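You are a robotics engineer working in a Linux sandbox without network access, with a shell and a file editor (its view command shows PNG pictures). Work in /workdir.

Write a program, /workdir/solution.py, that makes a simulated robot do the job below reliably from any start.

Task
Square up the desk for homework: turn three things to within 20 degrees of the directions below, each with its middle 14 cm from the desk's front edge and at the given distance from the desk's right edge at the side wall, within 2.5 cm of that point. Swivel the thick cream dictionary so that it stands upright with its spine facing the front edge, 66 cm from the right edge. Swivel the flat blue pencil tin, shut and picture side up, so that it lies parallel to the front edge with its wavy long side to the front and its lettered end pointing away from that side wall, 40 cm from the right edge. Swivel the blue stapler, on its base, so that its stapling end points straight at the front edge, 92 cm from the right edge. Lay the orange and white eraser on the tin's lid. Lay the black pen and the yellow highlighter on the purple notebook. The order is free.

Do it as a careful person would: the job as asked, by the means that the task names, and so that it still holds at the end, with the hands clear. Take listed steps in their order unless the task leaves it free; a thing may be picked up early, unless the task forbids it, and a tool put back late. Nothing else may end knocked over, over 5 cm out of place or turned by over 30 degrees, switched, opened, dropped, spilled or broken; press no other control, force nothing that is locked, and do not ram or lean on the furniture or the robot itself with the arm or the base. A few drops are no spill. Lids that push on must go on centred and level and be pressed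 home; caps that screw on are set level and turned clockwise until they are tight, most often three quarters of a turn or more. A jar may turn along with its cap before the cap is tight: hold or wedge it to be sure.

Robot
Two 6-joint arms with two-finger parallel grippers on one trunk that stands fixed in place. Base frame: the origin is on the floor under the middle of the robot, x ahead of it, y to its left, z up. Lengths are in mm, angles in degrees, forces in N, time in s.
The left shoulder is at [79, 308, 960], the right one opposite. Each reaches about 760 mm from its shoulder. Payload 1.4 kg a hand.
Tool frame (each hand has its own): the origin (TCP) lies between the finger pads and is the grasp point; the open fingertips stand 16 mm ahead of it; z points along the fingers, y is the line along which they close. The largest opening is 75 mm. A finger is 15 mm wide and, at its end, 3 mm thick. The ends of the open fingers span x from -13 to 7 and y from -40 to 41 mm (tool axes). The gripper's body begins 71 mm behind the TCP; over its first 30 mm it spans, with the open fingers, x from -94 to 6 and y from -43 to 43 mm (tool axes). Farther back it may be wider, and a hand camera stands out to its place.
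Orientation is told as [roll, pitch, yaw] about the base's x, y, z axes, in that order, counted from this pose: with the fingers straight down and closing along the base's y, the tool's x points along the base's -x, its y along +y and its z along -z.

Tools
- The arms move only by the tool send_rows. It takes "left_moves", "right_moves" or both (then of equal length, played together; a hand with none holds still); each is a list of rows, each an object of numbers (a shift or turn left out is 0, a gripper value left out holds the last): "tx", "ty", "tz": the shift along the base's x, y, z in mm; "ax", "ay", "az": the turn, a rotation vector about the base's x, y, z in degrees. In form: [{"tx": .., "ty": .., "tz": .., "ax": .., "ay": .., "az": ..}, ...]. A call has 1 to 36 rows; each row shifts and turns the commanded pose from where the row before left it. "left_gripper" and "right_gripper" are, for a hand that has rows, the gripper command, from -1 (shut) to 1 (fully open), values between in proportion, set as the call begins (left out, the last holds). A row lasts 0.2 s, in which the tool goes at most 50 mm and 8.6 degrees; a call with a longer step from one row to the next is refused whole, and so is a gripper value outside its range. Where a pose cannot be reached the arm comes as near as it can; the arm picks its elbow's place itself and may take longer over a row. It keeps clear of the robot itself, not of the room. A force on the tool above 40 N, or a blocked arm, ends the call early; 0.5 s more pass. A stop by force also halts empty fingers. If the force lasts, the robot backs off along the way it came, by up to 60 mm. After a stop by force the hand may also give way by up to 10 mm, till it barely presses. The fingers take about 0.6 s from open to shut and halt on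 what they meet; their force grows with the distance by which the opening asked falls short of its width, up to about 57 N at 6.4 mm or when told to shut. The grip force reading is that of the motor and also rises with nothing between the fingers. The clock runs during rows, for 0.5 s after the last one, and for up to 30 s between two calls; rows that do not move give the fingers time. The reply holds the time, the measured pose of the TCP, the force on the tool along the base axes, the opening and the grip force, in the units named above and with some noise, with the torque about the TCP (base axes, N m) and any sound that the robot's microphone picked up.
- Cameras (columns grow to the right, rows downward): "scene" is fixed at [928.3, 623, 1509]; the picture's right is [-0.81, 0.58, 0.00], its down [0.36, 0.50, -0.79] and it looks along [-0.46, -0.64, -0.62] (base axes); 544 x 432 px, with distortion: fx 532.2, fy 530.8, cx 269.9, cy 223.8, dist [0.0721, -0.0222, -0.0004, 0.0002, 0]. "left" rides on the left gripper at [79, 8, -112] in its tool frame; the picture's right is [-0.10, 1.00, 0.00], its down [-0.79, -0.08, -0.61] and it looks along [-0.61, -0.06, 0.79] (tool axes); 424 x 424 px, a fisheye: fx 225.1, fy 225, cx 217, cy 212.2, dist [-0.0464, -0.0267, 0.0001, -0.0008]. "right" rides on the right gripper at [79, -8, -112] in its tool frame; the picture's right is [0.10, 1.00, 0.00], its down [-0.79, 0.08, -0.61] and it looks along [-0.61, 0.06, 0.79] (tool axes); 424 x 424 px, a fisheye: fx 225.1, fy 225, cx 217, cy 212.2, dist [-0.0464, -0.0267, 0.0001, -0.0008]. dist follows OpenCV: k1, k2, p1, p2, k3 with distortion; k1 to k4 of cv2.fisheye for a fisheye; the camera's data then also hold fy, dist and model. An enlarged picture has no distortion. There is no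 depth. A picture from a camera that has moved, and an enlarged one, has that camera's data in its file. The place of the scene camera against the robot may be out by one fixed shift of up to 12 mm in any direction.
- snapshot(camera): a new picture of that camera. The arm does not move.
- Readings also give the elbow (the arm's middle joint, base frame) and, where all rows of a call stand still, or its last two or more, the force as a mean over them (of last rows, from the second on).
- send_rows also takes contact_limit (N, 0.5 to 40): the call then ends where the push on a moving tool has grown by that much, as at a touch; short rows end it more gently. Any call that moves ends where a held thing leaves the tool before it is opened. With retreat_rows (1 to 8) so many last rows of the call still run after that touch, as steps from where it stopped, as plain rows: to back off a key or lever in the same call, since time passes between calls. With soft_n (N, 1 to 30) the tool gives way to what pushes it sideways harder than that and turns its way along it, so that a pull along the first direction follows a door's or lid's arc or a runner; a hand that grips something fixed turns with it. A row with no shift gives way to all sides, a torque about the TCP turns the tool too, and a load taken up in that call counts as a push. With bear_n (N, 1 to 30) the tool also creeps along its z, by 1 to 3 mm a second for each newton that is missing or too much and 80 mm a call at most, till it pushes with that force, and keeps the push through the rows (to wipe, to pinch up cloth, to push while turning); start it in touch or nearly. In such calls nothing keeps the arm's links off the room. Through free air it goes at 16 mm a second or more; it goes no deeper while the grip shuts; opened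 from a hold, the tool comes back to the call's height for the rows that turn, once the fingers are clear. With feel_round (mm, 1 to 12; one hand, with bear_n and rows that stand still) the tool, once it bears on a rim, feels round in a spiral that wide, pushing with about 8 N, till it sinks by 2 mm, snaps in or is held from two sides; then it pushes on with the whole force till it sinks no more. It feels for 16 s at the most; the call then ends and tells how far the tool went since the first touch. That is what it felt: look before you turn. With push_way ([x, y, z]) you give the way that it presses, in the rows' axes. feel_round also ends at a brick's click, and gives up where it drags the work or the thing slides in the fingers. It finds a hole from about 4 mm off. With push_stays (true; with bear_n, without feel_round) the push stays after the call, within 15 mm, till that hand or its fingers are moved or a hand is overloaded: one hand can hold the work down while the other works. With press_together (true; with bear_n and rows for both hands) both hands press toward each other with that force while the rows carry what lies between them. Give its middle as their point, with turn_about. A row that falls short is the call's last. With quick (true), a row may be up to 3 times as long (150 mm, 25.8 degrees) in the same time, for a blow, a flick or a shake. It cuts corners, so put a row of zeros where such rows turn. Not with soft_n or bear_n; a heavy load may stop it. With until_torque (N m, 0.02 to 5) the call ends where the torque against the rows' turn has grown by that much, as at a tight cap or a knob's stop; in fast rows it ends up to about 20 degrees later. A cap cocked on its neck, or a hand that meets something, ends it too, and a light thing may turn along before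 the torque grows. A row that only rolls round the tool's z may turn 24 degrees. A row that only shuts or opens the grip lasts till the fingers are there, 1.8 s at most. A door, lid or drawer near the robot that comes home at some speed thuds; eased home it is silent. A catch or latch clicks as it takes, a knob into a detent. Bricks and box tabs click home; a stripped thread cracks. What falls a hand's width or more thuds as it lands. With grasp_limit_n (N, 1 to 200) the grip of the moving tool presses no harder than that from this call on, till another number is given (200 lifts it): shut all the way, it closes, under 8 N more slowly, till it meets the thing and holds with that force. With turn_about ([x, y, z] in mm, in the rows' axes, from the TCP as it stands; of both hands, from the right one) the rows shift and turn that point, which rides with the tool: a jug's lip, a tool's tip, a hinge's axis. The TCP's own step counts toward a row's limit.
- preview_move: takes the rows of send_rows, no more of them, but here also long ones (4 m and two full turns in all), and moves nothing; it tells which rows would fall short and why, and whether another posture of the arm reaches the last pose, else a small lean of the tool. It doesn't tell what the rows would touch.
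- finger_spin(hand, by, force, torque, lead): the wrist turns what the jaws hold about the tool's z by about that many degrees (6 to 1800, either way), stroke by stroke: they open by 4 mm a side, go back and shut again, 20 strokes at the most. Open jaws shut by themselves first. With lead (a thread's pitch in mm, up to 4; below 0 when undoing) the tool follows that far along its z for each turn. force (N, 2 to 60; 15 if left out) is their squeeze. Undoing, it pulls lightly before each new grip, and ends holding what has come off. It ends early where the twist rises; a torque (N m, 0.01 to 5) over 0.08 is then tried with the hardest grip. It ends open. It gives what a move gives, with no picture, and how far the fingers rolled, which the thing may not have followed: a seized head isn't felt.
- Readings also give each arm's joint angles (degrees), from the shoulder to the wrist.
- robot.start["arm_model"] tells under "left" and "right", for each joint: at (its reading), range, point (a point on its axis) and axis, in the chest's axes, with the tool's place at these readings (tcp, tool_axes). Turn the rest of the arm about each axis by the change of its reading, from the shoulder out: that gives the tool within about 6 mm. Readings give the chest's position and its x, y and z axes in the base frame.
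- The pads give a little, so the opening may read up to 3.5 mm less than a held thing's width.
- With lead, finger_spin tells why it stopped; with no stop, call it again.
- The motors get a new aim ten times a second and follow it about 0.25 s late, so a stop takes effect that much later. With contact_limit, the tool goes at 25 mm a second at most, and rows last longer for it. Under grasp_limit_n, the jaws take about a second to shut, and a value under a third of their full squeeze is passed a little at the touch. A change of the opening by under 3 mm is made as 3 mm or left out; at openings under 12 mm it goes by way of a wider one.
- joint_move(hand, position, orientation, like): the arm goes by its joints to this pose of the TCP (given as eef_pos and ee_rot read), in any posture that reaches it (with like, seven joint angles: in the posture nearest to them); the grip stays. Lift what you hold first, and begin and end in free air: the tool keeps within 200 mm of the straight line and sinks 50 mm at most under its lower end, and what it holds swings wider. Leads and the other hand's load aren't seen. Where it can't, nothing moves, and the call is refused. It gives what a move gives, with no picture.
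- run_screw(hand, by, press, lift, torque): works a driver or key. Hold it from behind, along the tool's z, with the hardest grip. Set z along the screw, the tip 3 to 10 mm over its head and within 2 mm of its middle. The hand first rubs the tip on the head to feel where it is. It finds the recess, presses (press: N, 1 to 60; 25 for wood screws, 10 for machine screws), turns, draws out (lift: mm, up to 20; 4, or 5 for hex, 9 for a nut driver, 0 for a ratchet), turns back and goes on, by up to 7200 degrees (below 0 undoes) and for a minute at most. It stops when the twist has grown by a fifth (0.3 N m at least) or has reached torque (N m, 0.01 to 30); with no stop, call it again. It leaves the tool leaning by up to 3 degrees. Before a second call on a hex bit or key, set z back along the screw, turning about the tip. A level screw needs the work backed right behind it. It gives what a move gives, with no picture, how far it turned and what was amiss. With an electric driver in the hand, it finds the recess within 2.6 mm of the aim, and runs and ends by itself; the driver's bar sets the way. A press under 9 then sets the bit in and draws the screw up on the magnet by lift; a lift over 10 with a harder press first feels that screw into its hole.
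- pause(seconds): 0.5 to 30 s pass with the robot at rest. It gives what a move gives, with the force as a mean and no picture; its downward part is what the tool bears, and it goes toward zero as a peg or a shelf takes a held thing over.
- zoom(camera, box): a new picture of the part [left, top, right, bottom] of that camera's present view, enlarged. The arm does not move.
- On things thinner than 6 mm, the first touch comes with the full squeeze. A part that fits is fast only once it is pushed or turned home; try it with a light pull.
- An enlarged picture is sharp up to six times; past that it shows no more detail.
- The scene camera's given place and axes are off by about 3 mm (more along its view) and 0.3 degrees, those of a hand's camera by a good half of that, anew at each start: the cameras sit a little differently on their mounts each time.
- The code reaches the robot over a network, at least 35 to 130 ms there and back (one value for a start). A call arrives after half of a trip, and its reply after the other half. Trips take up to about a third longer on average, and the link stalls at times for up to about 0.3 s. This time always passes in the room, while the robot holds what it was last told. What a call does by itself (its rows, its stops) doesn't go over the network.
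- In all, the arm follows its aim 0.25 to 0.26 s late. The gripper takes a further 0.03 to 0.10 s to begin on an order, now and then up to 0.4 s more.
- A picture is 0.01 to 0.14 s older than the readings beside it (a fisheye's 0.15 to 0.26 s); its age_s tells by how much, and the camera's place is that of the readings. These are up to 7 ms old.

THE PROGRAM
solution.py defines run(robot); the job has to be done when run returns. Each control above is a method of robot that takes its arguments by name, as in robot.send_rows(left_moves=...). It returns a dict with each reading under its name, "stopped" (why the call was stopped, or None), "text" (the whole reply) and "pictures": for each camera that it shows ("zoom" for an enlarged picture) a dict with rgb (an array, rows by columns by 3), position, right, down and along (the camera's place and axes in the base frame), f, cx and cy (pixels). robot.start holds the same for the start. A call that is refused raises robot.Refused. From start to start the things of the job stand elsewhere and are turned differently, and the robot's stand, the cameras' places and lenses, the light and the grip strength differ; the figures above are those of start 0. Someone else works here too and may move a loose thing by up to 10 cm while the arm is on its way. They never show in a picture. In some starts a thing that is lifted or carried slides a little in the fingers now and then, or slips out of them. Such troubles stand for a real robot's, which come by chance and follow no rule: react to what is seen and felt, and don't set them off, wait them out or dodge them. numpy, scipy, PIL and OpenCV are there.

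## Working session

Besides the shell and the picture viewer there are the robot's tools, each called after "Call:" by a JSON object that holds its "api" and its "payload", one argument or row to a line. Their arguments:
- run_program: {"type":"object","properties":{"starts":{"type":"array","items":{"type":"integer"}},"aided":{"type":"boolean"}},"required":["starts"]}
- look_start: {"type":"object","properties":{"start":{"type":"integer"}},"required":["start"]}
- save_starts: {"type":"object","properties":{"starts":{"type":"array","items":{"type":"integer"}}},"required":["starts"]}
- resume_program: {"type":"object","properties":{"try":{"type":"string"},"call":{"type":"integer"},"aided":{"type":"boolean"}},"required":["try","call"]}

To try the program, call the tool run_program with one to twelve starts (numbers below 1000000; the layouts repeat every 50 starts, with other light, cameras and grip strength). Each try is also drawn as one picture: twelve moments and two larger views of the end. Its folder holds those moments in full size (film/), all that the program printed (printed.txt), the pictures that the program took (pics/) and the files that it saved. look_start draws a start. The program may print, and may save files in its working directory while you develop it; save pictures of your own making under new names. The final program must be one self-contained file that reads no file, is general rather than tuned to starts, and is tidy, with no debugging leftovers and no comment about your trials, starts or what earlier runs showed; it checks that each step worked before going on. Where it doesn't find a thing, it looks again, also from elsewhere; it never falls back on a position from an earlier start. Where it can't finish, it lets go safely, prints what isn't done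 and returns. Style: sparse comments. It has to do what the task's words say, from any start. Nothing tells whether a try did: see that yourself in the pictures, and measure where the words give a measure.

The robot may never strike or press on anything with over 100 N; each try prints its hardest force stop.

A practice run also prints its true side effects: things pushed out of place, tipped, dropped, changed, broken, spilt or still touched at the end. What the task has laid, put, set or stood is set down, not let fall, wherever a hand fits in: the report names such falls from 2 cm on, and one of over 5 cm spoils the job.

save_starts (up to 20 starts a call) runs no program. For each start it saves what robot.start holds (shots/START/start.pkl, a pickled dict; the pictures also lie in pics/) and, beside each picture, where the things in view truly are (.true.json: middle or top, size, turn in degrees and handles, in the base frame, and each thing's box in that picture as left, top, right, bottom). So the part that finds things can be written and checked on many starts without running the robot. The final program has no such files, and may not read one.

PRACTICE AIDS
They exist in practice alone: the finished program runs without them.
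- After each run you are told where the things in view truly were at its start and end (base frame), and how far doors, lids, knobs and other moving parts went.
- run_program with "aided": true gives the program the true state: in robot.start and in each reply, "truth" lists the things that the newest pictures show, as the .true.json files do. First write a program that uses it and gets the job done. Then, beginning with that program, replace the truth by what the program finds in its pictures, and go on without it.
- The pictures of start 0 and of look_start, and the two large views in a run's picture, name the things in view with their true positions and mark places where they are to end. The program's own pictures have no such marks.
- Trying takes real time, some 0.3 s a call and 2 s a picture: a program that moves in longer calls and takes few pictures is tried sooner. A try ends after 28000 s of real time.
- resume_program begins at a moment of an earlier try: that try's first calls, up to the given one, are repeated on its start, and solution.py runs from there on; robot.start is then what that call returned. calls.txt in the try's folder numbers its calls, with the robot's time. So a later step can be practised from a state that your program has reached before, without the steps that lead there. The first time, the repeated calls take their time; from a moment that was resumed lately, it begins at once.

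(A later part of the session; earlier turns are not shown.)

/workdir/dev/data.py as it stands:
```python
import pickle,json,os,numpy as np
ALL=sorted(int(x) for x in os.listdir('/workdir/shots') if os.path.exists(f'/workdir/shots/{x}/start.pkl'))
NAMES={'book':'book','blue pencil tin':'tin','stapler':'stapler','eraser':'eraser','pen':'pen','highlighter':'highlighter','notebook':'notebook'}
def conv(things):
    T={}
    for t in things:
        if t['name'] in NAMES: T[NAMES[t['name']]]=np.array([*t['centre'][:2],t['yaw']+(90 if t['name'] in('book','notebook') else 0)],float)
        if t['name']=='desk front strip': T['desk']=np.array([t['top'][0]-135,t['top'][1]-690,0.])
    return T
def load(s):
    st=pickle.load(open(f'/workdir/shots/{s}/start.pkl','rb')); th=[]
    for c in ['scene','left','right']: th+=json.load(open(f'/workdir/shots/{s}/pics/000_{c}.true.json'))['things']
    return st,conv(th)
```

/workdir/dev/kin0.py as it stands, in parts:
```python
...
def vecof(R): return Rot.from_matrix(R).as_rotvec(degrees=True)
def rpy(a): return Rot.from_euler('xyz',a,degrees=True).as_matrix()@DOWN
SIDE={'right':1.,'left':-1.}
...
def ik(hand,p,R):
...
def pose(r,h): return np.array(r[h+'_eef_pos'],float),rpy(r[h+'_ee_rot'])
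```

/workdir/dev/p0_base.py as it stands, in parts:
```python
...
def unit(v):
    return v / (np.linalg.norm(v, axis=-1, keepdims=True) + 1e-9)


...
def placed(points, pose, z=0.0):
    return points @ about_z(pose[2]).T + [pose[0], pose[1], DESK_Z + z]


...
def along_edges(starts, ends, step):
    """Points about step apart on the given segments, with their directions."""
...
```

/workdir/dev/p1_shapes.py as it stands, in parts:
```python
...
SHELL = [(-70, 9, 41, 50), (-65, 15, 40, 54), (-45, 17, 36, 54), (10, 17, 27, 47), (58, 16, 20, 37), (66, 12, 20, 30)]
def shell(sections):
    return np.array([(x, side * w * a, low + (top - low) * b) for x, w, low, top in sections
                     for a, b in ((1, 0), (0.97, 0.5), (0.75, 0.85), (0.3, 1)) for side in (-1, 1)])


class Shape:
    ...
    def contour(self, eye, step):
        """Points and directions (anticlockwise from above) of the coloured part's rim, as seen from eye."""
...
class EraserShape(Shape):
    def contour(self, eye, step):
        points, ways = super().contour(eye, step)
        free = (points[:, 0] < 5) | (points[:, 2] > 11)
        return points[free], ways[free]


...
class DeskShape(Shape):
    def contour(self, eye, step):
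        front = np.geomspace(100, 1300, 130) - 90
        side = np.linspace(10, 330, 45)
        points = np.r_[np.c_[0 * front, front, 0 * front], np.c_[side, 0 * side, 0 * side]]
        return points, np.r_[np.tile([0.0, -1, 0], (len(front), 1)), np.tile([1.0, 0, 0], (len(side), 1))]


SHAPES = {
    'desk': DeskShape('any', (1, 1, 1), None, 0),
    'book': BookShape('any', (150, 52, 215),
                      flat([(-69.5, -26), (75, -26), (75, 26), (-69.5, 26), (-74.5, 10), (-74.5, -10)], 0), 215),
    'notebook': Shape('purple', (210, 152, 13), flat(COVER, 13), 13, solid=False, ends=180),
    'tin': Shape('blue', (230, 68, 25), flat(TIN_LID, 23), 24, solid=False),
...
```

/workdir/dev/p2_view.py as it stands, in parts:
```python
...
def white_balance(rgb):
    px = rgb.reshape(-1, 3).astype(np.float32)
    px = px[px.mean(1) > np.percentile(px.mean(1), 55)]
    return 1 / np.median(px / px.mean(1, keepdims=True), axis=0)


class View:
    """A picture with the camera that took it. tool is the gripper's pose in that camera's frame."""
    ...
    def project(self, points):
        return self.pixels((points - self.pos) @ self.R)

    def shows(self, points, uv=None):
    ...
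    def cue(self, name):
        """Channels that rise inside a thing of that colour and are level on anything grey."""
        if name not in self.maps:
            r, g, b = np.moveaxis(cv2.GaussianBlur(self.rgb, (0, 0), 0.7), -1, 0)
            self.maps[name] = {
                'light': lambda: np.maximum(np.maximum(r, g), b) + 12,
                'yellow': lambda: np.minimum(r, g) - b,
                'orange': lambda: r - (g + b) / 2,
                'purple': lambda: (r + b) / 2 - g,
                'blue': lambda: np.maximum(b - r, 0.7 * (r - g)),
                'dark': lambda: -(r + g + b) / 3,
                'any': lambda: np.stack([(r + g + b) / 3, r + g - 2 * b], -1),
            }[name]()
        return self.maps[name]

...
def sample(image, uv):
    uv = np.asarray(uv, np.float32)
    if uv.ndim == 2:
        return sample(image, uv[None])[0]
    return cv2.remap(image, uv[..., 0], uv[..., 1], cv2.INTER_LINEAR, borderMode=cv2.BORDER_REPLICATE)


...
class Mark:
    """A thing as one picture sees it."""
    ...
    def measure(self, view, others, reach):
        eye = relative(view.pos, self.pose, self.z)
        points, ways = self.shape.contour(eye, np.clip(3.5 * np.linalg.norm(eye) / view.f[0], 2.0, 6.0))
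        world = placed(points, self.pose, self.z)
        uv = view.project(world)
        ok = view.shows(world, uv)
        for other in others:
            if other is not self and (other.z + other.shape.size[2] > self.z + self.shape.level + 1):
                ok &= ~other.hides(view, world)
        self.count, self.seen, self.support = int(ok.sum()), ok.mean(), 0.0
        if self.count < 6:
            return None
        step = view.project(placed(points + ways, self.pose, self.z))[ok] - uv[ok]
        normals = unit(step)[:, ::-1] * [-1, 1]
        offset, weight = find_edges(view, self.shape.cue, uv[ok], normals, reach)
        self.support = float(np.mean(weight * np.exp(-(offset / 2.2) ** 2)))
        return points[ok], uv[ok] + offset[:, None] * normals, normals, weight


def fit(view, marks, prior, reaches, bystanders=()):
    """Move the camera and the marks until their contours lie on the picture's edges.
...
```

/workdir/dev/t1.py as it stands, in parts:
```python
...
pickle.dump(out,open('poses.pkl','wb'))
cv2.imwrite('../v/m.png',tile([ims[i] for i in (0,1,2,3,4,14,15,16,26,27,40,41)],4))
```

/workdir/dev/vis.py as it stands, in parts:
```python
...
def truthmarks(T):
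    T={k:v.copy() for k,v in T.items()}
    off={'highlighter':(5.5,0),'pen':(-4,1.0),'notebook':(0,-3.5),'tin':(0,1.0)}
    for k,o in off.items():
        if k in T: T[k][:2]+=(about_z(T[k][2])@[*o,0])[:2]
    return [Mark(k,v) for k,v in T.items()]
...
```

```bash
cd /workdir; cat > dev/collect.py <<'E'
import pickle
def run(robot):
    log=[('start',None,None,robot.start)]
    T={t['name']:t for t in robot.start['truth']}
    rng=np.random.default_rng(int(robot.start['pictures']['scene']['f']*10))
    cmd={h:pose(robot.start,h) for h in SIDE}
    def go(h,p,R,g=None,tail=0,step=35,tag='move'):
        p0,R0=cmd[h]; d=p-p0; v=vecof(R@R0.T)
        n=int(max(1,np.ceil(np.linalg.norm(d)/step),np.ceil(np.linalg.norm(v)/step*5)))
        rows=[dict(zip(['tx','ty','tz','ax','ay','az'],map(float,np.r_[d,v]/n)))]*n+[{'tx':0}]*tail
        kw={h+'_moves':rows}
        if g is not None: kw[h+'_gripper']=g
        r=robot.send_rows(**kw); cmd[h]=(p,R); log.append((tag,h,cmd[h],r))
        if r['stopped']: print('stopped',r['stopped'])
        return r
    def snap(h): log.append(('snap',h,cmd[h],robot.snapshot(camera=h)))
    sc=robot.start['pictures']['scene']
    def zoom(P,half):
        d=np.array(P)-sc['position']; z=d@sc['along']; u=sc['cx']+sc['f']*(d@sc['right'])/z; v=sc['cy']+sc['f']*(d@sc['down'])/z; s=half*sc['f']/z
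        u=np.clip(u,s,544-s); v=np.clip(v,.8*s,432-.8*s)
        try: log.append(('zoom',None,None,robot.zoom(camera='scene',box=[float(round(a,1)) for a in (u-s,v-s*.8,u+s,v+s*.8)])))
        except robot.Refused as e: print('refused',e,u,v,s)
    fx=T['desk front strip']['top'][0]-135; fy=T['desk front strip']['top'][1]-690
    zoom([fx+130,fy+130,780],260); zoom([fx+120,fy+470,780],260); zoom(T['book']['centre'],220); zoom(T['stapler']['centre'],160)
    h='right'; home=cmd[h]; c=np.array([fx+100,fy+260,880]); R=rpy([0,-25,0]); go(h,c,R); snap(h)
    for k in range(30):
        p=c+rng.uniform(-25,25,3) if k%3==0 else cmd[h][0]+rng.uniform(-4,4,3)
        go(h,p,rpy(np.array([0,-25,0])+rng.uniform(-3,3,3)) if k%3==0 else cmd[h][1],step=8,tag='slow')
    go(h,*home)
    h='left'; home=cmd[h]; S=np.array(T['stapler']['centre'])
    for d,yaw in (([-20,20,100],-50),([-50,0,110],0),([-30,30,110],-90)):
        p=S+d; R=rpy([0,-25,yaw])
        if ik(h,p,R) is not None: go(h,p,R,tail=1); snap(h)
    go(h,*home)
    c=np.array([fx+60,fy+1150,830.]); R=rpy([0,-25,20]); go(h,c+[0,0,120],R); go(h,c,R,g=-.3); go(h,c-[0,0,20],R,step=8); snap(h)
    for k in range(10): go(h,cmd[h][0]-[0,0,3.5],R,tail=2,tag='touch')
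    snap(h); go(h,c+[0,0,120],R)
    pickle.dump(log,open('log.pkl','wb'))
E
cat dev/kin0.py dev/collect.py > solution.py
```

```text
(no output)
```

Call:
{"api": "run_program", "payload": {
  "starts": [0,11,112],
  "aided": true
}}

```text
start 0: the program ran to its end; ended at 64 s after 60 calls; force stops 0; side effects: none; picture: runs/006_start0/film.png
truly, at the start (base frame, mm): book middle [553.0, 93.0, 887.0], turned -45.0 degrees; desk front strip top [505.0, 140.0, 780.0], turned -90.0 degrees; stapler middle [484.0, 342.0, 796.0], turned -50.0 degrees; highlighter middle [405.0, -219.0, 788.0], turned -100.0 degrees; notebook middle [578.0, -407.0, 786.0], turned -94.0 degrees; blue pencil tin middle [529.0, -132.0, 791.0], turned -40.0 degrees; eraser middle [395.0, -7.0, 786.0], turned 3.0 degrees; pen middle [414.0, -422.0, 785.0], turned 70.0 degrees; highlighter cap middle [396.0, -267.0, 788.0], turned -101.0 degrees; stapler arm middle [485.0, 341.0, 821.0], turned to -0.0 degrees (shut 0.0, open 9.0); pencil tin lid middle [530.0, -130.0, 804.0], turned to -0.0 degrees (shut 0.0, open 130.0)
truly, at the end (base frame, mm): book middle [553.0, 93.0, 887.0], turned -45.0 degrees; desk front strip top [505.0, 140.0, 780.0], turned -90.0 degrees; stapler middle [484.0, 342.0, 796.0], turned -50.0 degrees; highlighter middle [405.0, -219.0, 788.0], turned -100.0 degrees; notebook middle [578.0, -407.0, 786.0], turned -94.0 degrees; blue pencil tin middle [529.0, -132.0, 791.0], turned -40.0 degrees; eraser middle [395.0, -7.0, 786.0], turned 3.0 degrees; pen middle [414.0, -422.0, 785.0], turned 70.0 degrees; highlighter cap middle [396.0, -267.0, 788.0], turned -101.0 degrees; stapler arm middle [485.0, 341.0, 821.0], turned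 to -0.0 degrees (shut 0.0, open 9.0); pencil tin lid middle [530.0, -130.0, 804.0], turned to -0.0 degrees (shut 0.0, open 130.0); white power bank middle [702.0, 685.0, 788.0], turned 0.0 degrees; phone middle [810.0, 685.0, 784.0], turned -6.0 degrees
truly, parts that move: stapler arm turns from 0 (shut) to 9 (open) degrees: -0 at the start, -0 to -0 on the way, -0 at the end; pencil tin lid turns from 0 (shut) to 130 (open) degrees: -0 at the start, -0 to -0 on the way, -0 at the end; top drawer unit drawer slides from 0 (shut) to 445 (open) mm: 0 at the start, 0 to 0 on the way, 0 at the end; dark brown magazine cover turns from 0 (shut) to 180 (open) degrees: -0 at the start, -0 to -0 on the way, -0 at the end; white basketball magazine cover turns from 0 (shut) to 180 (open) degrees: -0 at the start, -0 to -0 on the way, -0 at the end; navy magazine cover turns from 0 (shut) to 180 (open) degrees: -0 at the start, -0 to -0 on the way, -0 at the end; backpack zip pull turns from 0 (shut) to 175 (open) degrees: 25 at the start, 25 to 25 on the way, 25 at the end

start 11: the program ran to its end; ended at 69 s after 60 calls; force stops 0; side effects: none; picture: runs/006_start11/film.png
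truly, at the start (base frame, mm): book middle [505.0, 2.0, 887.0], turned -45.0 degrees; desk front strip top [455.0, 90.0, 780.0], turned -90.0 degrees; stapler middle [433.0, 350.0, 796.0], turned -50.0 degrees; highlighter middle [355.0, -269.0, 788.0], turned -100.0 degrees; notebook middle [526.0, -470.0, 786.0], turned -174.0 degrees; blue pencil tin middle [479.0, -182.0, 791.0], turned -40.0 degrees; eraser middle [341.0, -5.0, 786.0], turned 74.0 degrees; pen middle [362.0, -473.0, 785.0], turned 54.0 degrees; stapler arm middle [434.0, 349.0, 821.0], turned to -0.0 degrees (shut 0.0, open 9.0); highlighter cap middle [346.0, -317.0, 788.0], turned -101.0 degrees; pencil tin lid middle [480.0, -180.0, 804.0], turned to -0.0 degrees (shut 0.0, open 130.0)
truly, at the end (base frame, mm): book middle [505.0, 2.0, 887.0], turned -45.0 degrees; desk front strip top [455.0, 90.0, 780.0], turned -90.0 degrees; stapler middle [433.0, 350.0, 796.0], turned -50.0 degrees; highlighter middle [355.0, -269.0, 788.0], turned -100.0 degrees; notebook middle [526.0, -470.0, 786.0], turned -174.0 degrees; blue pencil tin middle [479.0, -182.0, 791.0], turned -40.0 degrees; eraser middle [341.0, -5.0, 786.0], turned 74.0 degrees; pen middle [362.0, -473.0, 785.0], turned 54.0 degrees; stapler arm middle [434.0, 349.0, 821.0], turned to -0.0 degrees (shut 0.0, open 9.0); highlighter cap middle [346.0, -317.0, 788.0], turned -101.0 degrees; pencil tin lid middle [480.0, -180.0, 804.0], turned to -0.0 degrees (shut 0.0, open 130.0); white power bank middle [652.0, 635.0, 788.0], turned 0.0 degrees; phone middle [760.0, 635.0, 784.0], turned -6.0 degrees
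truly, parts that move: stapler arm turns from 0 (shut) to 9 (open) degrees: -0 at the start, -0 to -0 on the way, -0 at the end; pencil tin lid turns from 0 (shut) to 130 (open) degrees: -0 at the start, -0 to -0 on the way, -0 at the end; top drawer unit drawer slides from 0 (shut) to 445 (open) mm: 0 at the start, 0 to 0 on the way, 0 at the end; dark brown magazine cover turns from 0 (shut) to 180 (open) degrees: -0 at the start, -0 to -0 on the way, -0 at the end; white basketball magazine cover turns from 0 (shut) to 180 (open) degrees: -0 at the start, -0 to -0 on the way, -0 at the end; navy magazine cover turns from 0 (shut) to 180 (open) degrees: -0 at the start, -0 to -0 on the way, -0 at the end; backpack zip pull turns from 0 (shut) to 175 (open) degrees: 25 at the start, 25 to 25 on the way, 25 at the end

start 112: the program ran to its end; ended at 65 s after 60 calls; force stops 0; side effects: none; picture: runs/006_start112/film.png
truly, at the start (base frame, mm): book middle [651.0, 174.0, 887.0], turned -45.0 degrees; desk front strip top [555.0, 140.0, 780.0], turned -90.0 degrees; stapler middle [540.0, 330.0, 796.0], turned -50.0 degrees; highlighter middle [455.0, -219.0, 788.0], turned -100.0 degrees; notebook middle [615.0, -406.0, 786.0], turned -178.0 degrees; blue pencil tin middle [599.0, -181.0, 791.0], turned -40.0 degrees; eraser middle [541.0, -3.0, 786.0], turned 23.0 degrees; pen middle [482.0, -441.0, 785.0], turned -113.0 degrees; highlighter cap middle [446.0, -267.0, 788.0], turned -101.0 degrees; stapler arm middle [541.0, 329.0, 821.0], turned to -0.0 degrees (shut 0.0, open 9.0); pencil tin lid middle [600.0, -179.0, 804.0], turned to -0.0 degrees (shut 0.0, open 130.0)
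truly, at the end (base frame, mm): book middle [651.0, 174.0, 887.0], turned -45.0 degrees; desk front strip top [555.0, 140.0, 780.0], turned -90.0 degrees; stapler middle [540.0, 330.0, 796.0], turned -50.0 degrees; highlighter middle [455.0, -219.0, 788.0], turned -100.0 degrees; notebook middle [615.0, -406.0, 786.0], turned -178.0 degrees; blue pencil tin middle [599.0, -181.0, 791.0], turned -40.0 degrees; eraser middle [541.0, -3.0, 786.0], turned 23.0 degrees; pen middle [482.0, -441.0, 785.0], turned -113.0 degrees; highlighter cap middle [446.0, -267.0, 788.0], turned -101.0 degrees; stapler arm middle [541.0, 329.0, 821.0], turned to -0.0 degrees (shut 0.0, open 9.0); white power bank middle [752.0, 685.0, 788.0], turned 0.0 degrees; pencil tin lid middle [600.0, -179.0, 804.0], turned to -0.0 degrees (shut 0.0, open 130.0); phone middle [860.0, 685.0, 784.0], turned -6.0 degrees
truly, parts that move: stapler arm turns from 0 (shut) to 9 (open) degrees: -0 at the start, -0 to -0 on the way, -0 at the end; pencil tin lid turns from 0 (shut) to 130 (open) degrees: -0 at the start, -0 to -0 on the way, -0 at the end; top drawer unit drawer slides from 0 (shut) to 445 (open) mm: 0 at the start, 0 to 0 on the way, 0 at the end; dark brown magazine cover turns from 0 (shut) to 180 (open) degrees: -0 at the start, -0 to -0 on the way, -0 at the end; white basketball magazine cover turns from 0 (shut) to 180 (open) degrees: -0 at the start, -0 to -0 on the way, -0 at the end; navy magazine cover turns from 0 (shut) to 180 (open) degrees: -0 at the start, -0 to -0 on the way, -0 at the end; backpack zip pull turns from 0 (shut) to 175 (open) degrees: 25 at the start, 25 to 25 on the way, 25 at the end
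```

```bash
cd /workdir/dev; cat > t3.py <<'E'
from vis import *
import matplotlib; matplotlib.use('Agg'); import matplotlib.pyplot as plt
fig,ax=plt.subplots(3,6,figsize=(17,7.5))
for i,s in enumerate((0,11,112)):
    L=pickle.load(open(f'../runs/006_start{s}/log.pkl','rb')); X=[];Y=[]
    for t,h,c,r in L:
        if t in('move','slow') and h=='right':
            qc=kin0.ik(h,*c); q=kin0.ik(h,*kin0.pose(r,h))
            if t=='slow': X.append(qc-qprev); Y.append(q-qc)
            qprev=q
        if t=='touch' and s!=11:
            p,R=kin0.pose(r,h); print(s,'cmd z',c[0][2],'err',p-c[0],'z',p[2],r[h+'_mean force'])
    X=np.array(X);Y=np.array(Y)
    for j in range(6): ax[i,j].plot(X[:,j],Y[:,j],'.'); ax[i,j].grid(); ax[i,j].set_ylim(-1.3,1.3); ax[i,j].set_xlim(-6,6)
plt.tight_layout(); plt.savefig('../v/m.png',dpi=80)
E
python3 t3.py
```

```text
Traceback (most recent call last):
  File "/workdir/dev/t3.py", line 2, in <module>
    import matplotlib; matplotlib.use('Agg'); import matplotlib.pyplot as plt
    ^^^^^^^^^^^^^^^^^
ModuleNotFoundError: No module named 'matplotlib'
```

View /workdir/v/m.png

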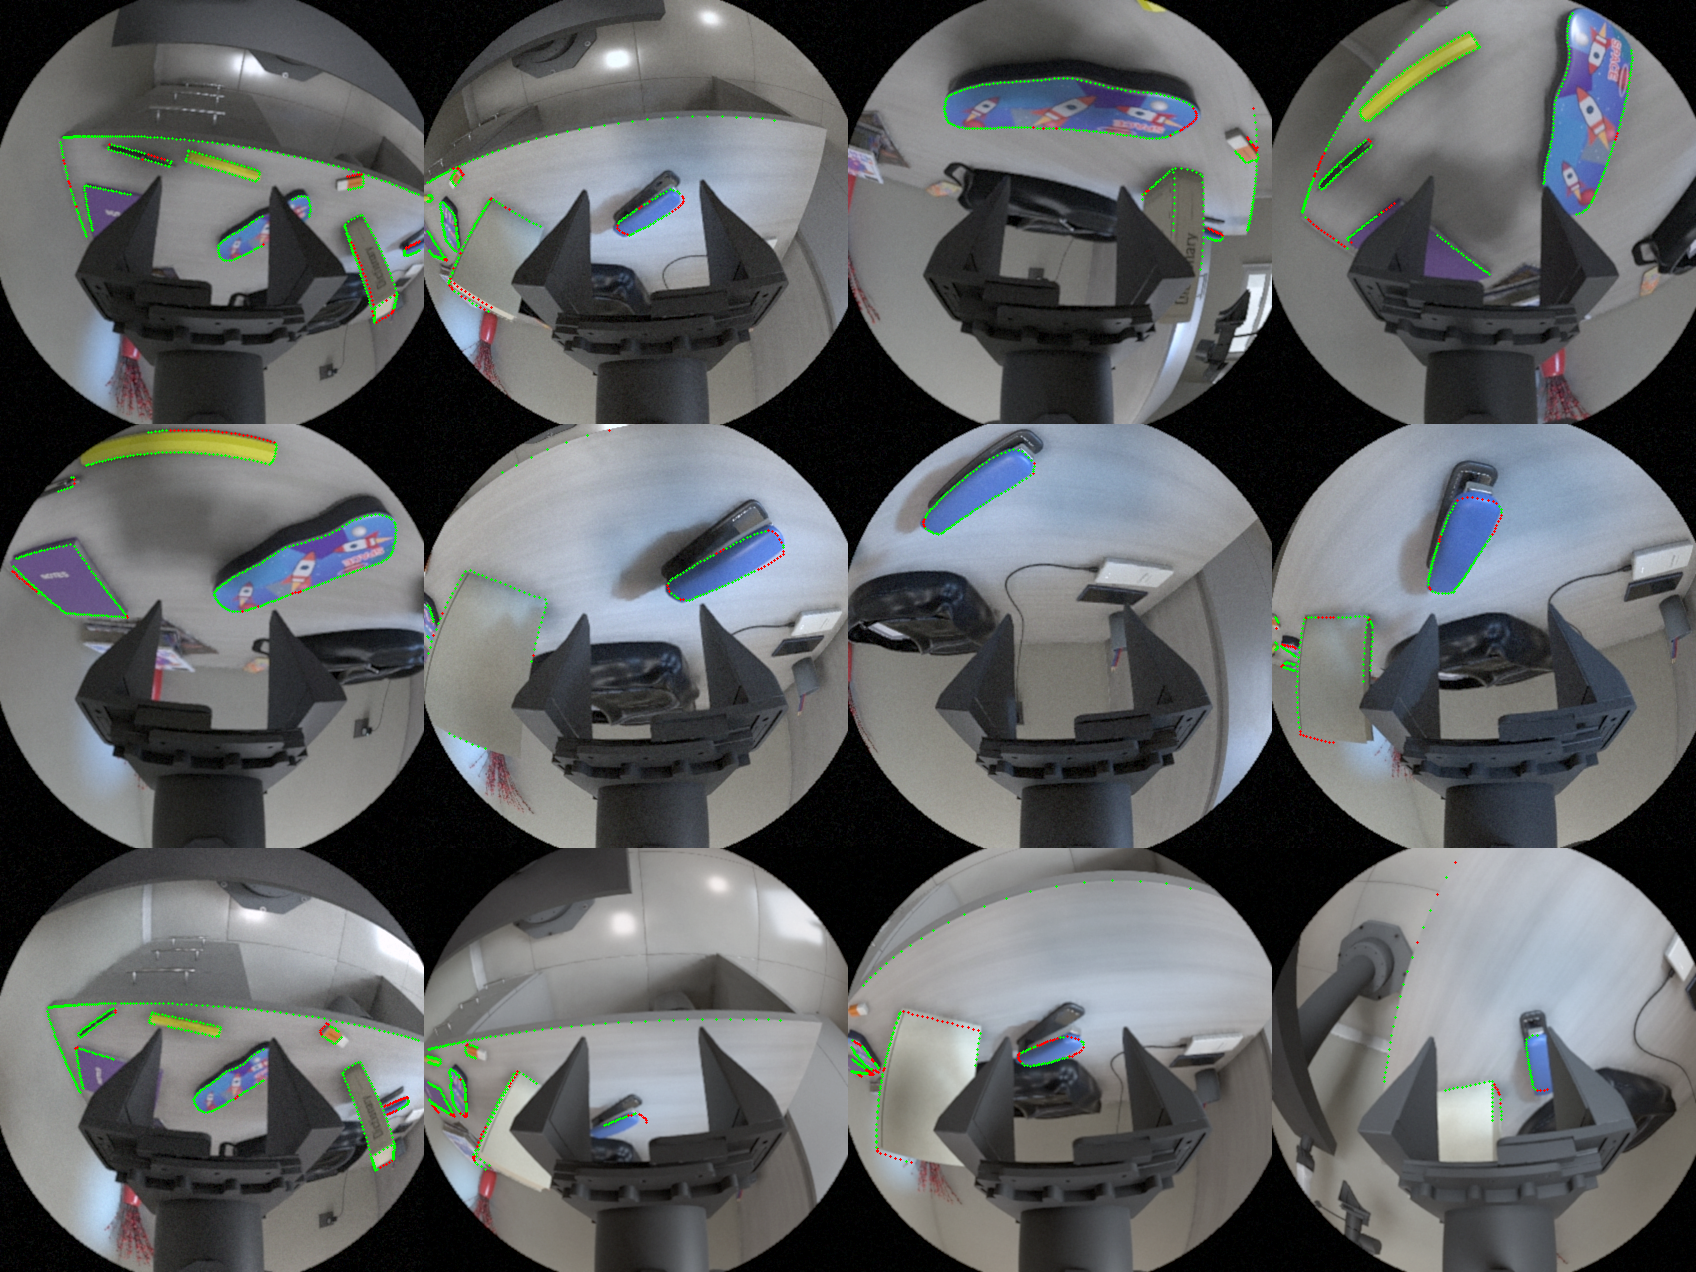

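```bash
cd /workdir/dev; cat > t3.py <<'E'
from vis import *
for i,s in enumerate((0,11,112)):
    L=pickle.load(open(f'../runs/006_start{s}/log.pkl','rb')); X=[];Y=[]
    for t,h,c,r in L:
        if t in('move','slow') and h=='right':
            qc=kin0.ik(h,*c); q=kin0.ik(h,*kin0.pose(r,h))
            if t=='slow': X.append(qc-qprev); Y.append(q-qc)
            qprev=q
        if t=='touch' and s!=11:
            p,R=kin0.pose(r,h); print(s,'cmd z',c[0][2],'err',p-c[0],'z',p[2],r[h+'_mean force'])
    X=np.array(X);Y=np.array(Y)
    for j in range(6):
        o=[]
        for a,b in ((-99,-1.5),(-1.5,-.6),(-.6,-.25),(-.25,.25),(.25,.6),(.6,1.5),(1.5,99)):
            m=(X[:,j]>a)&(X[:,j]<=b); o.append('%5.2f~%.2f'%(Y[m,j].mean(),Y[m,j].std()) if m.any() else ' '*10)
        print(s,j,'|'.join(o))
E
python3 t3.py
```

```text
0 cmd z 806.5 err [0.5 1.2 5.6] z 812.1 [-0.84, -0.32, 1.85]
0 cmd z 803.0 err [0.9 1.2 5.6] z 808.6 [-0.09, 0.29, 2.03]
0 cmd z 799.5 err [1.3 2.3 5.4] z 804.9 [-0.37, -0.67, 2.01]
0 cmd z 796.0 err [1.2 2.4 7.8] z 803.8 [-0.01, 0.19, 2.88]
0 cmd z 792.5 err [ 1.2  2.5 11. ] z 803.5 [0.11, 0.15, 4.4]
0 cmd z 789.0 err [ 1.   2.8 14.2] z 803.2 [1.73, 1.86, 7.61]
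0 cmd z 785.5 err [ 1.2  2.5 17.3] z 802.8 [0.72, 1.02, 8.42]
0 cmd z 782.0 err [ 1.4  2.3 20.4] z 802.4 [0.24, 0.6, 10.11]
0 cmd z 778.5 err [ 1.4  2.3 23.6] z 802.1 [-0.21, 0.51, 11.15]
0 cmd z 775.0 err [ 1.3  2.5 26.8] z 801.8 [-0.75, -0.16, 12.83]
0 0  0.34~0.10| 0.39~0.03| 0.19~0.05|-0.03~0.07|-0.05~0.04|-0.16~0.00|-0.01~0.08
0 1  0.81~0.11| 0.81~0.14| 0.31~0.07| 0.03~0.14|          |-0.22~0.00|-0.52~0.22
0 2  0.33~0.32|          | 0.08~0.09| 0.06~0.13|-0.41~0.21|-0.66~0.32|-0.70~0.27
0 3  0.57~0.28| 0.43~0.33| 0.38~0.08|-0.02~0.12|-0.11~0.17|-0.29~0.00|-0.29~0.04
0 4  0.64~0.12| 0.65~0.11| 0.34~0.09|-0.02~0.19|-0.33~0.07|-0.23~0.00|-0.38~0.15
0 5  0.33~0.03| 0.38~0.05| 0.25~0.01|-0.04~0.11|-0.02~0.22|-0.13~0.07|-0.25~0.03
11 0  0.30~0.11| 0.32~0.11| 0.24~0.11| 0.08~0.12|-0.08~0.06| 0.10~0.00|-0.08~0.06
11 1  0.68~0.13| 0.73~0.11| 0.30~0.08|-0.03~0.09|-0.19~0.00|-0.46~0.13|-0.38~0.11
11 2  0.45~0.24| 0.61~0.23| 0.25~0.16|-0.09~0.10| 0.13~0.35|-0.40~0.16|-0.41~0.25
11 3  0.30~0.31| 0.40~0.17| 0.30~0.12|-0.08~0.13|-0.30~0.17|-0.47~0.20|-0.36~0.26
11 4  0.32~0.18| 0.28~0.10| 0.36~0.09|-0.01~0.19|-0.31~0.07|          |-0.33~0.10
11 5  0.33~0.12| 0.33~0.09| 0.39~0.04|-0.00~0.13|-0.22~0.15|-0.24~0.22|-0.29~0.20
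112 cmd z 806.5 err [ 0.8 -1.2  6.1] z 812.6 [-1.51, -0.95, 2.06]
112 cmd z 803.0 err [ 0.5 -1.1  4.9] z 807.9 [-3.55, -2.25, 1.29]
112 cmd z 799.5 err [1.6 0.4 7.4] z 806.9 [1.14, 0.28, 1.48]
112 cmd z 796.0 err [1.4 0.  7.7] z 803.7 [0.17, -0.26, 1.97]
112 cmd z 792.5 err [1.3 0.3 7.8] z 800.3 [-0.46, -0.48, 2.08]
112 cmd z 789.0 err [1.4 0.5 7.8] z 796.8 [0.05, -0.24, 1.88]
112 cmd z 785.5 err [1.6 0.8 9.5] z 795.0 [0.09, -0.52, 3.17]
112 cmd z 782.0 err [ 1.6  0.8 12.8] z 794.8 [-0.62, -0.71, 4.68]
112 cmd z 778.5 err [ 1.7  0.7 16.1] z 794.6 [1.75, 0.93, 6.25]
112 cmd z 775.0 err [ 1.7  1.  19.4] z 794.4 [1.31, 0.56, 7.98]
112 0  0.28~0.08| 0.22~0.05| 0.30~0.11| 0.02~0.10|-0.23~0.08|-0.14~0.04|-0.21~0.12
112 1  1.13~0.09| 0.92~0.12| 0.36~0.19|-0.24~0.00|          |-0.65~0.09|-0.58~0.26
112 2  0.49~0.35| 0.43~0.13|          | 0.02~0.15|-0.57~0.00|-0.65~0.20|-0.72~0.21
112 3  0.58~0.22| 0.62~0.09| 0.39~0.14| 0.03~0.21|-0.12~0.18|-0.14~0.01|-0.35~0.18
112 4  0.37~0.07| 0.38~0.12| 0.29~0.06|-0.02~0.13|-0.38~0.11|-0.06~0.00|-0.27~0.16
112 5  0.60~0.05| 0.49~0.12| 0.21~0.11| 0.06~0.14|-0.31~0.17|          |-0.25~0.18
```

```bash
cd /workdir/dev; python3 - <<'E'
import re
s=open('p2_view.py').read()
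s=s.replace("""        points, ways = self.shape.contour(eye, np.clip(3.5 * np.linalg.norm(eye) / view.f[0], 2.0, 6.0))
        world = placed(points, self.pose, self.z)
        uv = view.project(world)
        ok = view.shows(world, uv)
""","""        points, ways = self.shape.contour(eye, 2.0)
        world = placed(points, self.pose, self.z)
        uv = view.project(world)
        run = np.cumsum(np.minimum(np.linalg.norm(np.diff(uv, axis=0, prepend=uv[:1]), axis=1), 4.0)) // 4
        keep = np.diff(run, prepend=-1) > 0
        points, ways, world, uv = points[keep], ways[keep], world[keep], uv[keep]
        ok = view.shows(world, uv)
""")
s=s.replace("'dark': lambda: -(r + g + b) / 3,","'dark': lambda: -self.cue('light'),")
open('p2_view.py','w').write(s)
s=open('p1_shapes.py').read()
a=s.index("        front = np.geomspace"); b=s.index("SHAPES = {")
s=s[:a]+"""        starts, ends = [(0, 1300, 0), (0, 0, 0)], [(0, 0, 0), (330, 0, 0)]
        return along_edges(np.array(starts, float), np.array(ends, float), step * 1.5)


"""+s[b:]
open('p1_shapes.py','w').write(s)
E
cat > t4.py <<'E'
from vis import *
from scipy.optimize import least_squares
V=[]
for s in ALL:
    st,T=load(s); pic=st['pictures']['scene']; v=View(pic,white_balance(pic['rgb'])); M=[m for m in truthmarks(T) if m.name!='stapler']
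    x,S=fit(v,M,np.diag(np.r_[[8]*3,[.3]*3,[.5,.5,.3]*len(M)])**2,(9,5,3,3)); V.append((s,v,M,Mark('stapler',T['stapler']),x[:6]))
for s in (0,11,112):
    L=pickle.load(open(f'../runs/006_start{s}/log.pkl','rb')); st=L[0][3]; T=conv(st['truth']); v0=[a for a in V if a[0]==s][0]
    v=View([r for t,h,c,r in L if t=='zoom'][3]['pictures']['zoom'],white_balance(st['pictures']['scene']['rgb'])); v.pos,v.R=v0[1].pos,v0[1].R; V.append((s,v,v0[2],v0[3],0))
pickle.dump({a[0]:(a[1].pos,a[1].R) for a in V},open('scenecams.pkl','wb'))
print('scene cam errors rms',np.sqrt(np.mean(np.array([a[4] for a in V[:57]])**2,0)).round(2).tolist())
th=np.array(SHELL,float); th0=th.copy(); sh=SHAPES['stapler']
for it in range(5):
    sh.skin=shell(th); E=[]
    for s,v,M,m,_ in V:
        e=m.measure(v,M,6 if v.model else 14)
        if e is not None and m.seen>.9: E.append((v,m,e))
    def res(p):
        sk=shell(p.reshape(-1,4)); o=[]
        for v,m,(pts,tg,n,w) in E:
            uv=v.project(placed(sk,m.pose)); hull=cv2.convexHull(uv.astype(np.float32),returnPoints=False)[:,0]; a=uv[hull]; d=unit(np.roll(a,-1,0)-a)
            dist=((tg[:,None,0]-a[:,0])*d[:,1]-(tg[:,None,1]-a[:,1])*d[:,0]).max(1)
            o.append(dist*w*np.linalg.norm(v.pos[:2]-m.pose[:2]+0*1)**0*np.linalg.norm(v.pos-[*m.pose[:2],820])/v.f[0])
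        return np.r_[np.concatenate(o),(p-th0.ravel())*.6]
    r=least_squares(res,th.ravel(),loss='cauchy',f_scale=1.5,diff_step=1e-3,max_nfev=8); th=r.x.reshape(-1,4); print(np.median(np.abs(r.fun)).round(2),th.round(1).tolist())
def col(v,pts): 
    c=sample(v.rgb,v.project(pts)); return np.median(c,0)
g=np.array([(x,y) for x in np.linspace(-1,1,7) for y in np.linspace(-1,1,5)])
C={}
for s,v,M,m,_ in V[:57]:
    P={a.name:a.pose for a in M}; d=col(v,placed(np.c_[g*[80,120]+[140,300],0*g[:,0]],P['desk']))
    for n,pts in (('desk',placed(np.c_[g*[80,120]+[140,300],0*g[:,0]],P['desk'])),('desk blue',placed(np.c_[g*[80,80]+[140,900],0*g[:,0]],P['desk'])),('wall',placed(np.c_[g*[80,50]+[100,-80],0*g[:,0]],P['desk'])),('booktop',placed(np.c_[g*[55,18],0*g[:,0]+212],P['book'])),('notebook',placed(np.c_[g*[90,60],0*g[:,0]+13],P['notebook'])),('stapler',placed(np.c_[g*[50,8],0*g[:,0]+45],m.pose)),('highl',placed(np.c_[g*[50,3],0*g[:,0]+9],P['highlighter'])),('eraser',placed(np.c_[g*[12,6]-[12,0],0*g[:,0]+12],P['eraser'])),('white',placed(np.c_[g*[7,6]+[19,0],0*g[:,0]+12],P['eraser'])),('pen',placed(np.c_[g*[50,1],0*g[:,0]+5],P['pen'])),('tinA',placed(np.c_[g*[22,8]+[22,-18],0*g[:,0]+24],P['tin'])),('tinB',placed(np.c_[g*[22,8]-[22,-18],0*g[:,0]+24],P['tin']))):
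        c=col(v,pts); l=c.max()+12; C.setdefault(n,[]).append([(c[0]-c[1])/l,(c[1]-c[2])/l,c.max()/d.max(),c.max()])
for n,a in C.items(): print(n.ljust(10),*[f'{k} {np.percentile(np.array(a)[:,i],[2,50,98]).round(2).tolist()}' for i,k in enumerate(('r-g','g-b','rel','abs'))])
E
time python3 t4.py
```

```text
scene cam errors rms [4.49, 6.84, 5.03, 0.22, 0.15, 0.15]
0.95 [[-69.5, 8.3, 49.0, 50.4], [-62.0, 15.9, 43.6, 54.5], [-36.0, 17.2, 43.0, 59.8], [9.5, 13.7, 36.2, 37.0], [60.7, 16.7, 27.6, 45.1], [69.6, 13.0, 30.1, 40.1]]
0.93 [[-69.5, 8.0, 48.5, 50.6], [-63.0, 15.3, 43.0, 54.4], [-34.3, 17.5, 42.2, 59.4], [9.6, 14.0, 36.1, 37.1], [62.1, 16.5, 27.5, 44.3], [69.8, 11.8, 30.9, 39.9]]
0.93 [[-69.7, 7.4, 49.3, 50.1], [-63.0, 15.4, 42.9, 54.7], [-29.7, 17.6, 41.7, 59.1], [9.9, 16.2, 34.8, 38.3], [64.0, 16.3, 27.1, 43.7], [70.1, 10.5, 31.9, 39.5]]
0.91 [[-69.6, 7.4, 49.2, 50.1], [-62.8, 15.3, 42.9, 55.0], [-29.3, 17.6, 41.5, 59.2], [9.9, 16.3, 34.8, 38.4], [64.1, 16.4, 27.2, 43.6], [70.0, 10.2, 32.1, 39.6]]
0.9 [[-69.6, 7.4, 49.2, 50.1], [-62.8, 15.3, 42.9, 55.0], [-29.3, 17.6, 41.4, 59.2], [9.9, 16.3, 34.8, 38.4], [64.1, 16.4, 27.2, 43.6], [70.0, 10.1, 32.1, 39.6]]
desk       r-g [-0.08, 0.01, 0.07] g-b [-0.17, -0.06, 0.02] rel [1.0, 1.0, 1.0] abs [88.74, 111.9, 147.65]
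desk blue  r-g [-0.1, -0.06, -0.01] g-b [-0.19, -0.11, -0.06] rel [1.32, 1.61, 1.82] abs [142.79, 178.01, 231.94]
wall       r-g [-0.03, -0.0, 0.02] g-b [-0.01, 0.02, 0.04] rel [0.79, 0.97, 1.27] abs [83.07, 109.81, 137.73]
booktop    r-g [0.02, 0.05, 0.09] g-b [0.07, 0.09, 0.12] rel [1.47, 1.63, 1.86] abs [138.8, 180.83, 231.51]
notebook   r-g [0.15, 0.18, 0.2] g-b [-0.43, -0.41, -0.37] rel [0.76, 0.88, 1.01] abs [79.53, 99.19, 125.22]
stapler    r-g [-0.18, -0.15, -0.13] g-b [-0.44, -0.4, -0.34] rel [1.35, 1.62, 1.99] abs [143.4, 179.02, 234.0]
highl      r-g [-0.01, 0.01, 0.04] g-b [0.63, 0.68, 0.71] rel [0.93, 1.31, 1.59] abs [93.98, 146.51, 195.18]
eraser     r-g [0.36, 0.42, 0.45] g-b [0.19, 0.29, 0.31] rel [1.28, 1.5, 1.72] abs [131.53, 168.26, 213.33]
white      r-g [-0.02, 0.01, 0.05] g-b [-0.01, 0.01, 0.06] rel [1.37, 1.61, 1.91] abs [139.36, 182.92, 232.87]
pen        r-g [-0.05, 0.02, 0.06] g-b [-0.03, 0.03, 0.1] rel [0.17, 0.27, 0.37] abs [16.26, 29.9, 44.97]
tinA       r-g [-0.3, -0.27, -0.09] g-b [-0.35, -0.33, -0.08] rel [1.32, 1.5, 1.77] abs [131.38, 169.06, 213.76]
tinB       r-g [-0.09, -0.06, 0.1] g-b [-0.46, -0.43, 0.1] rel [1.22, 1.36, 1.63] abs [121.47, 154.36, 205.77]
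real	0m11.397s
user	0m11.279s
sys	0m1.444s
```

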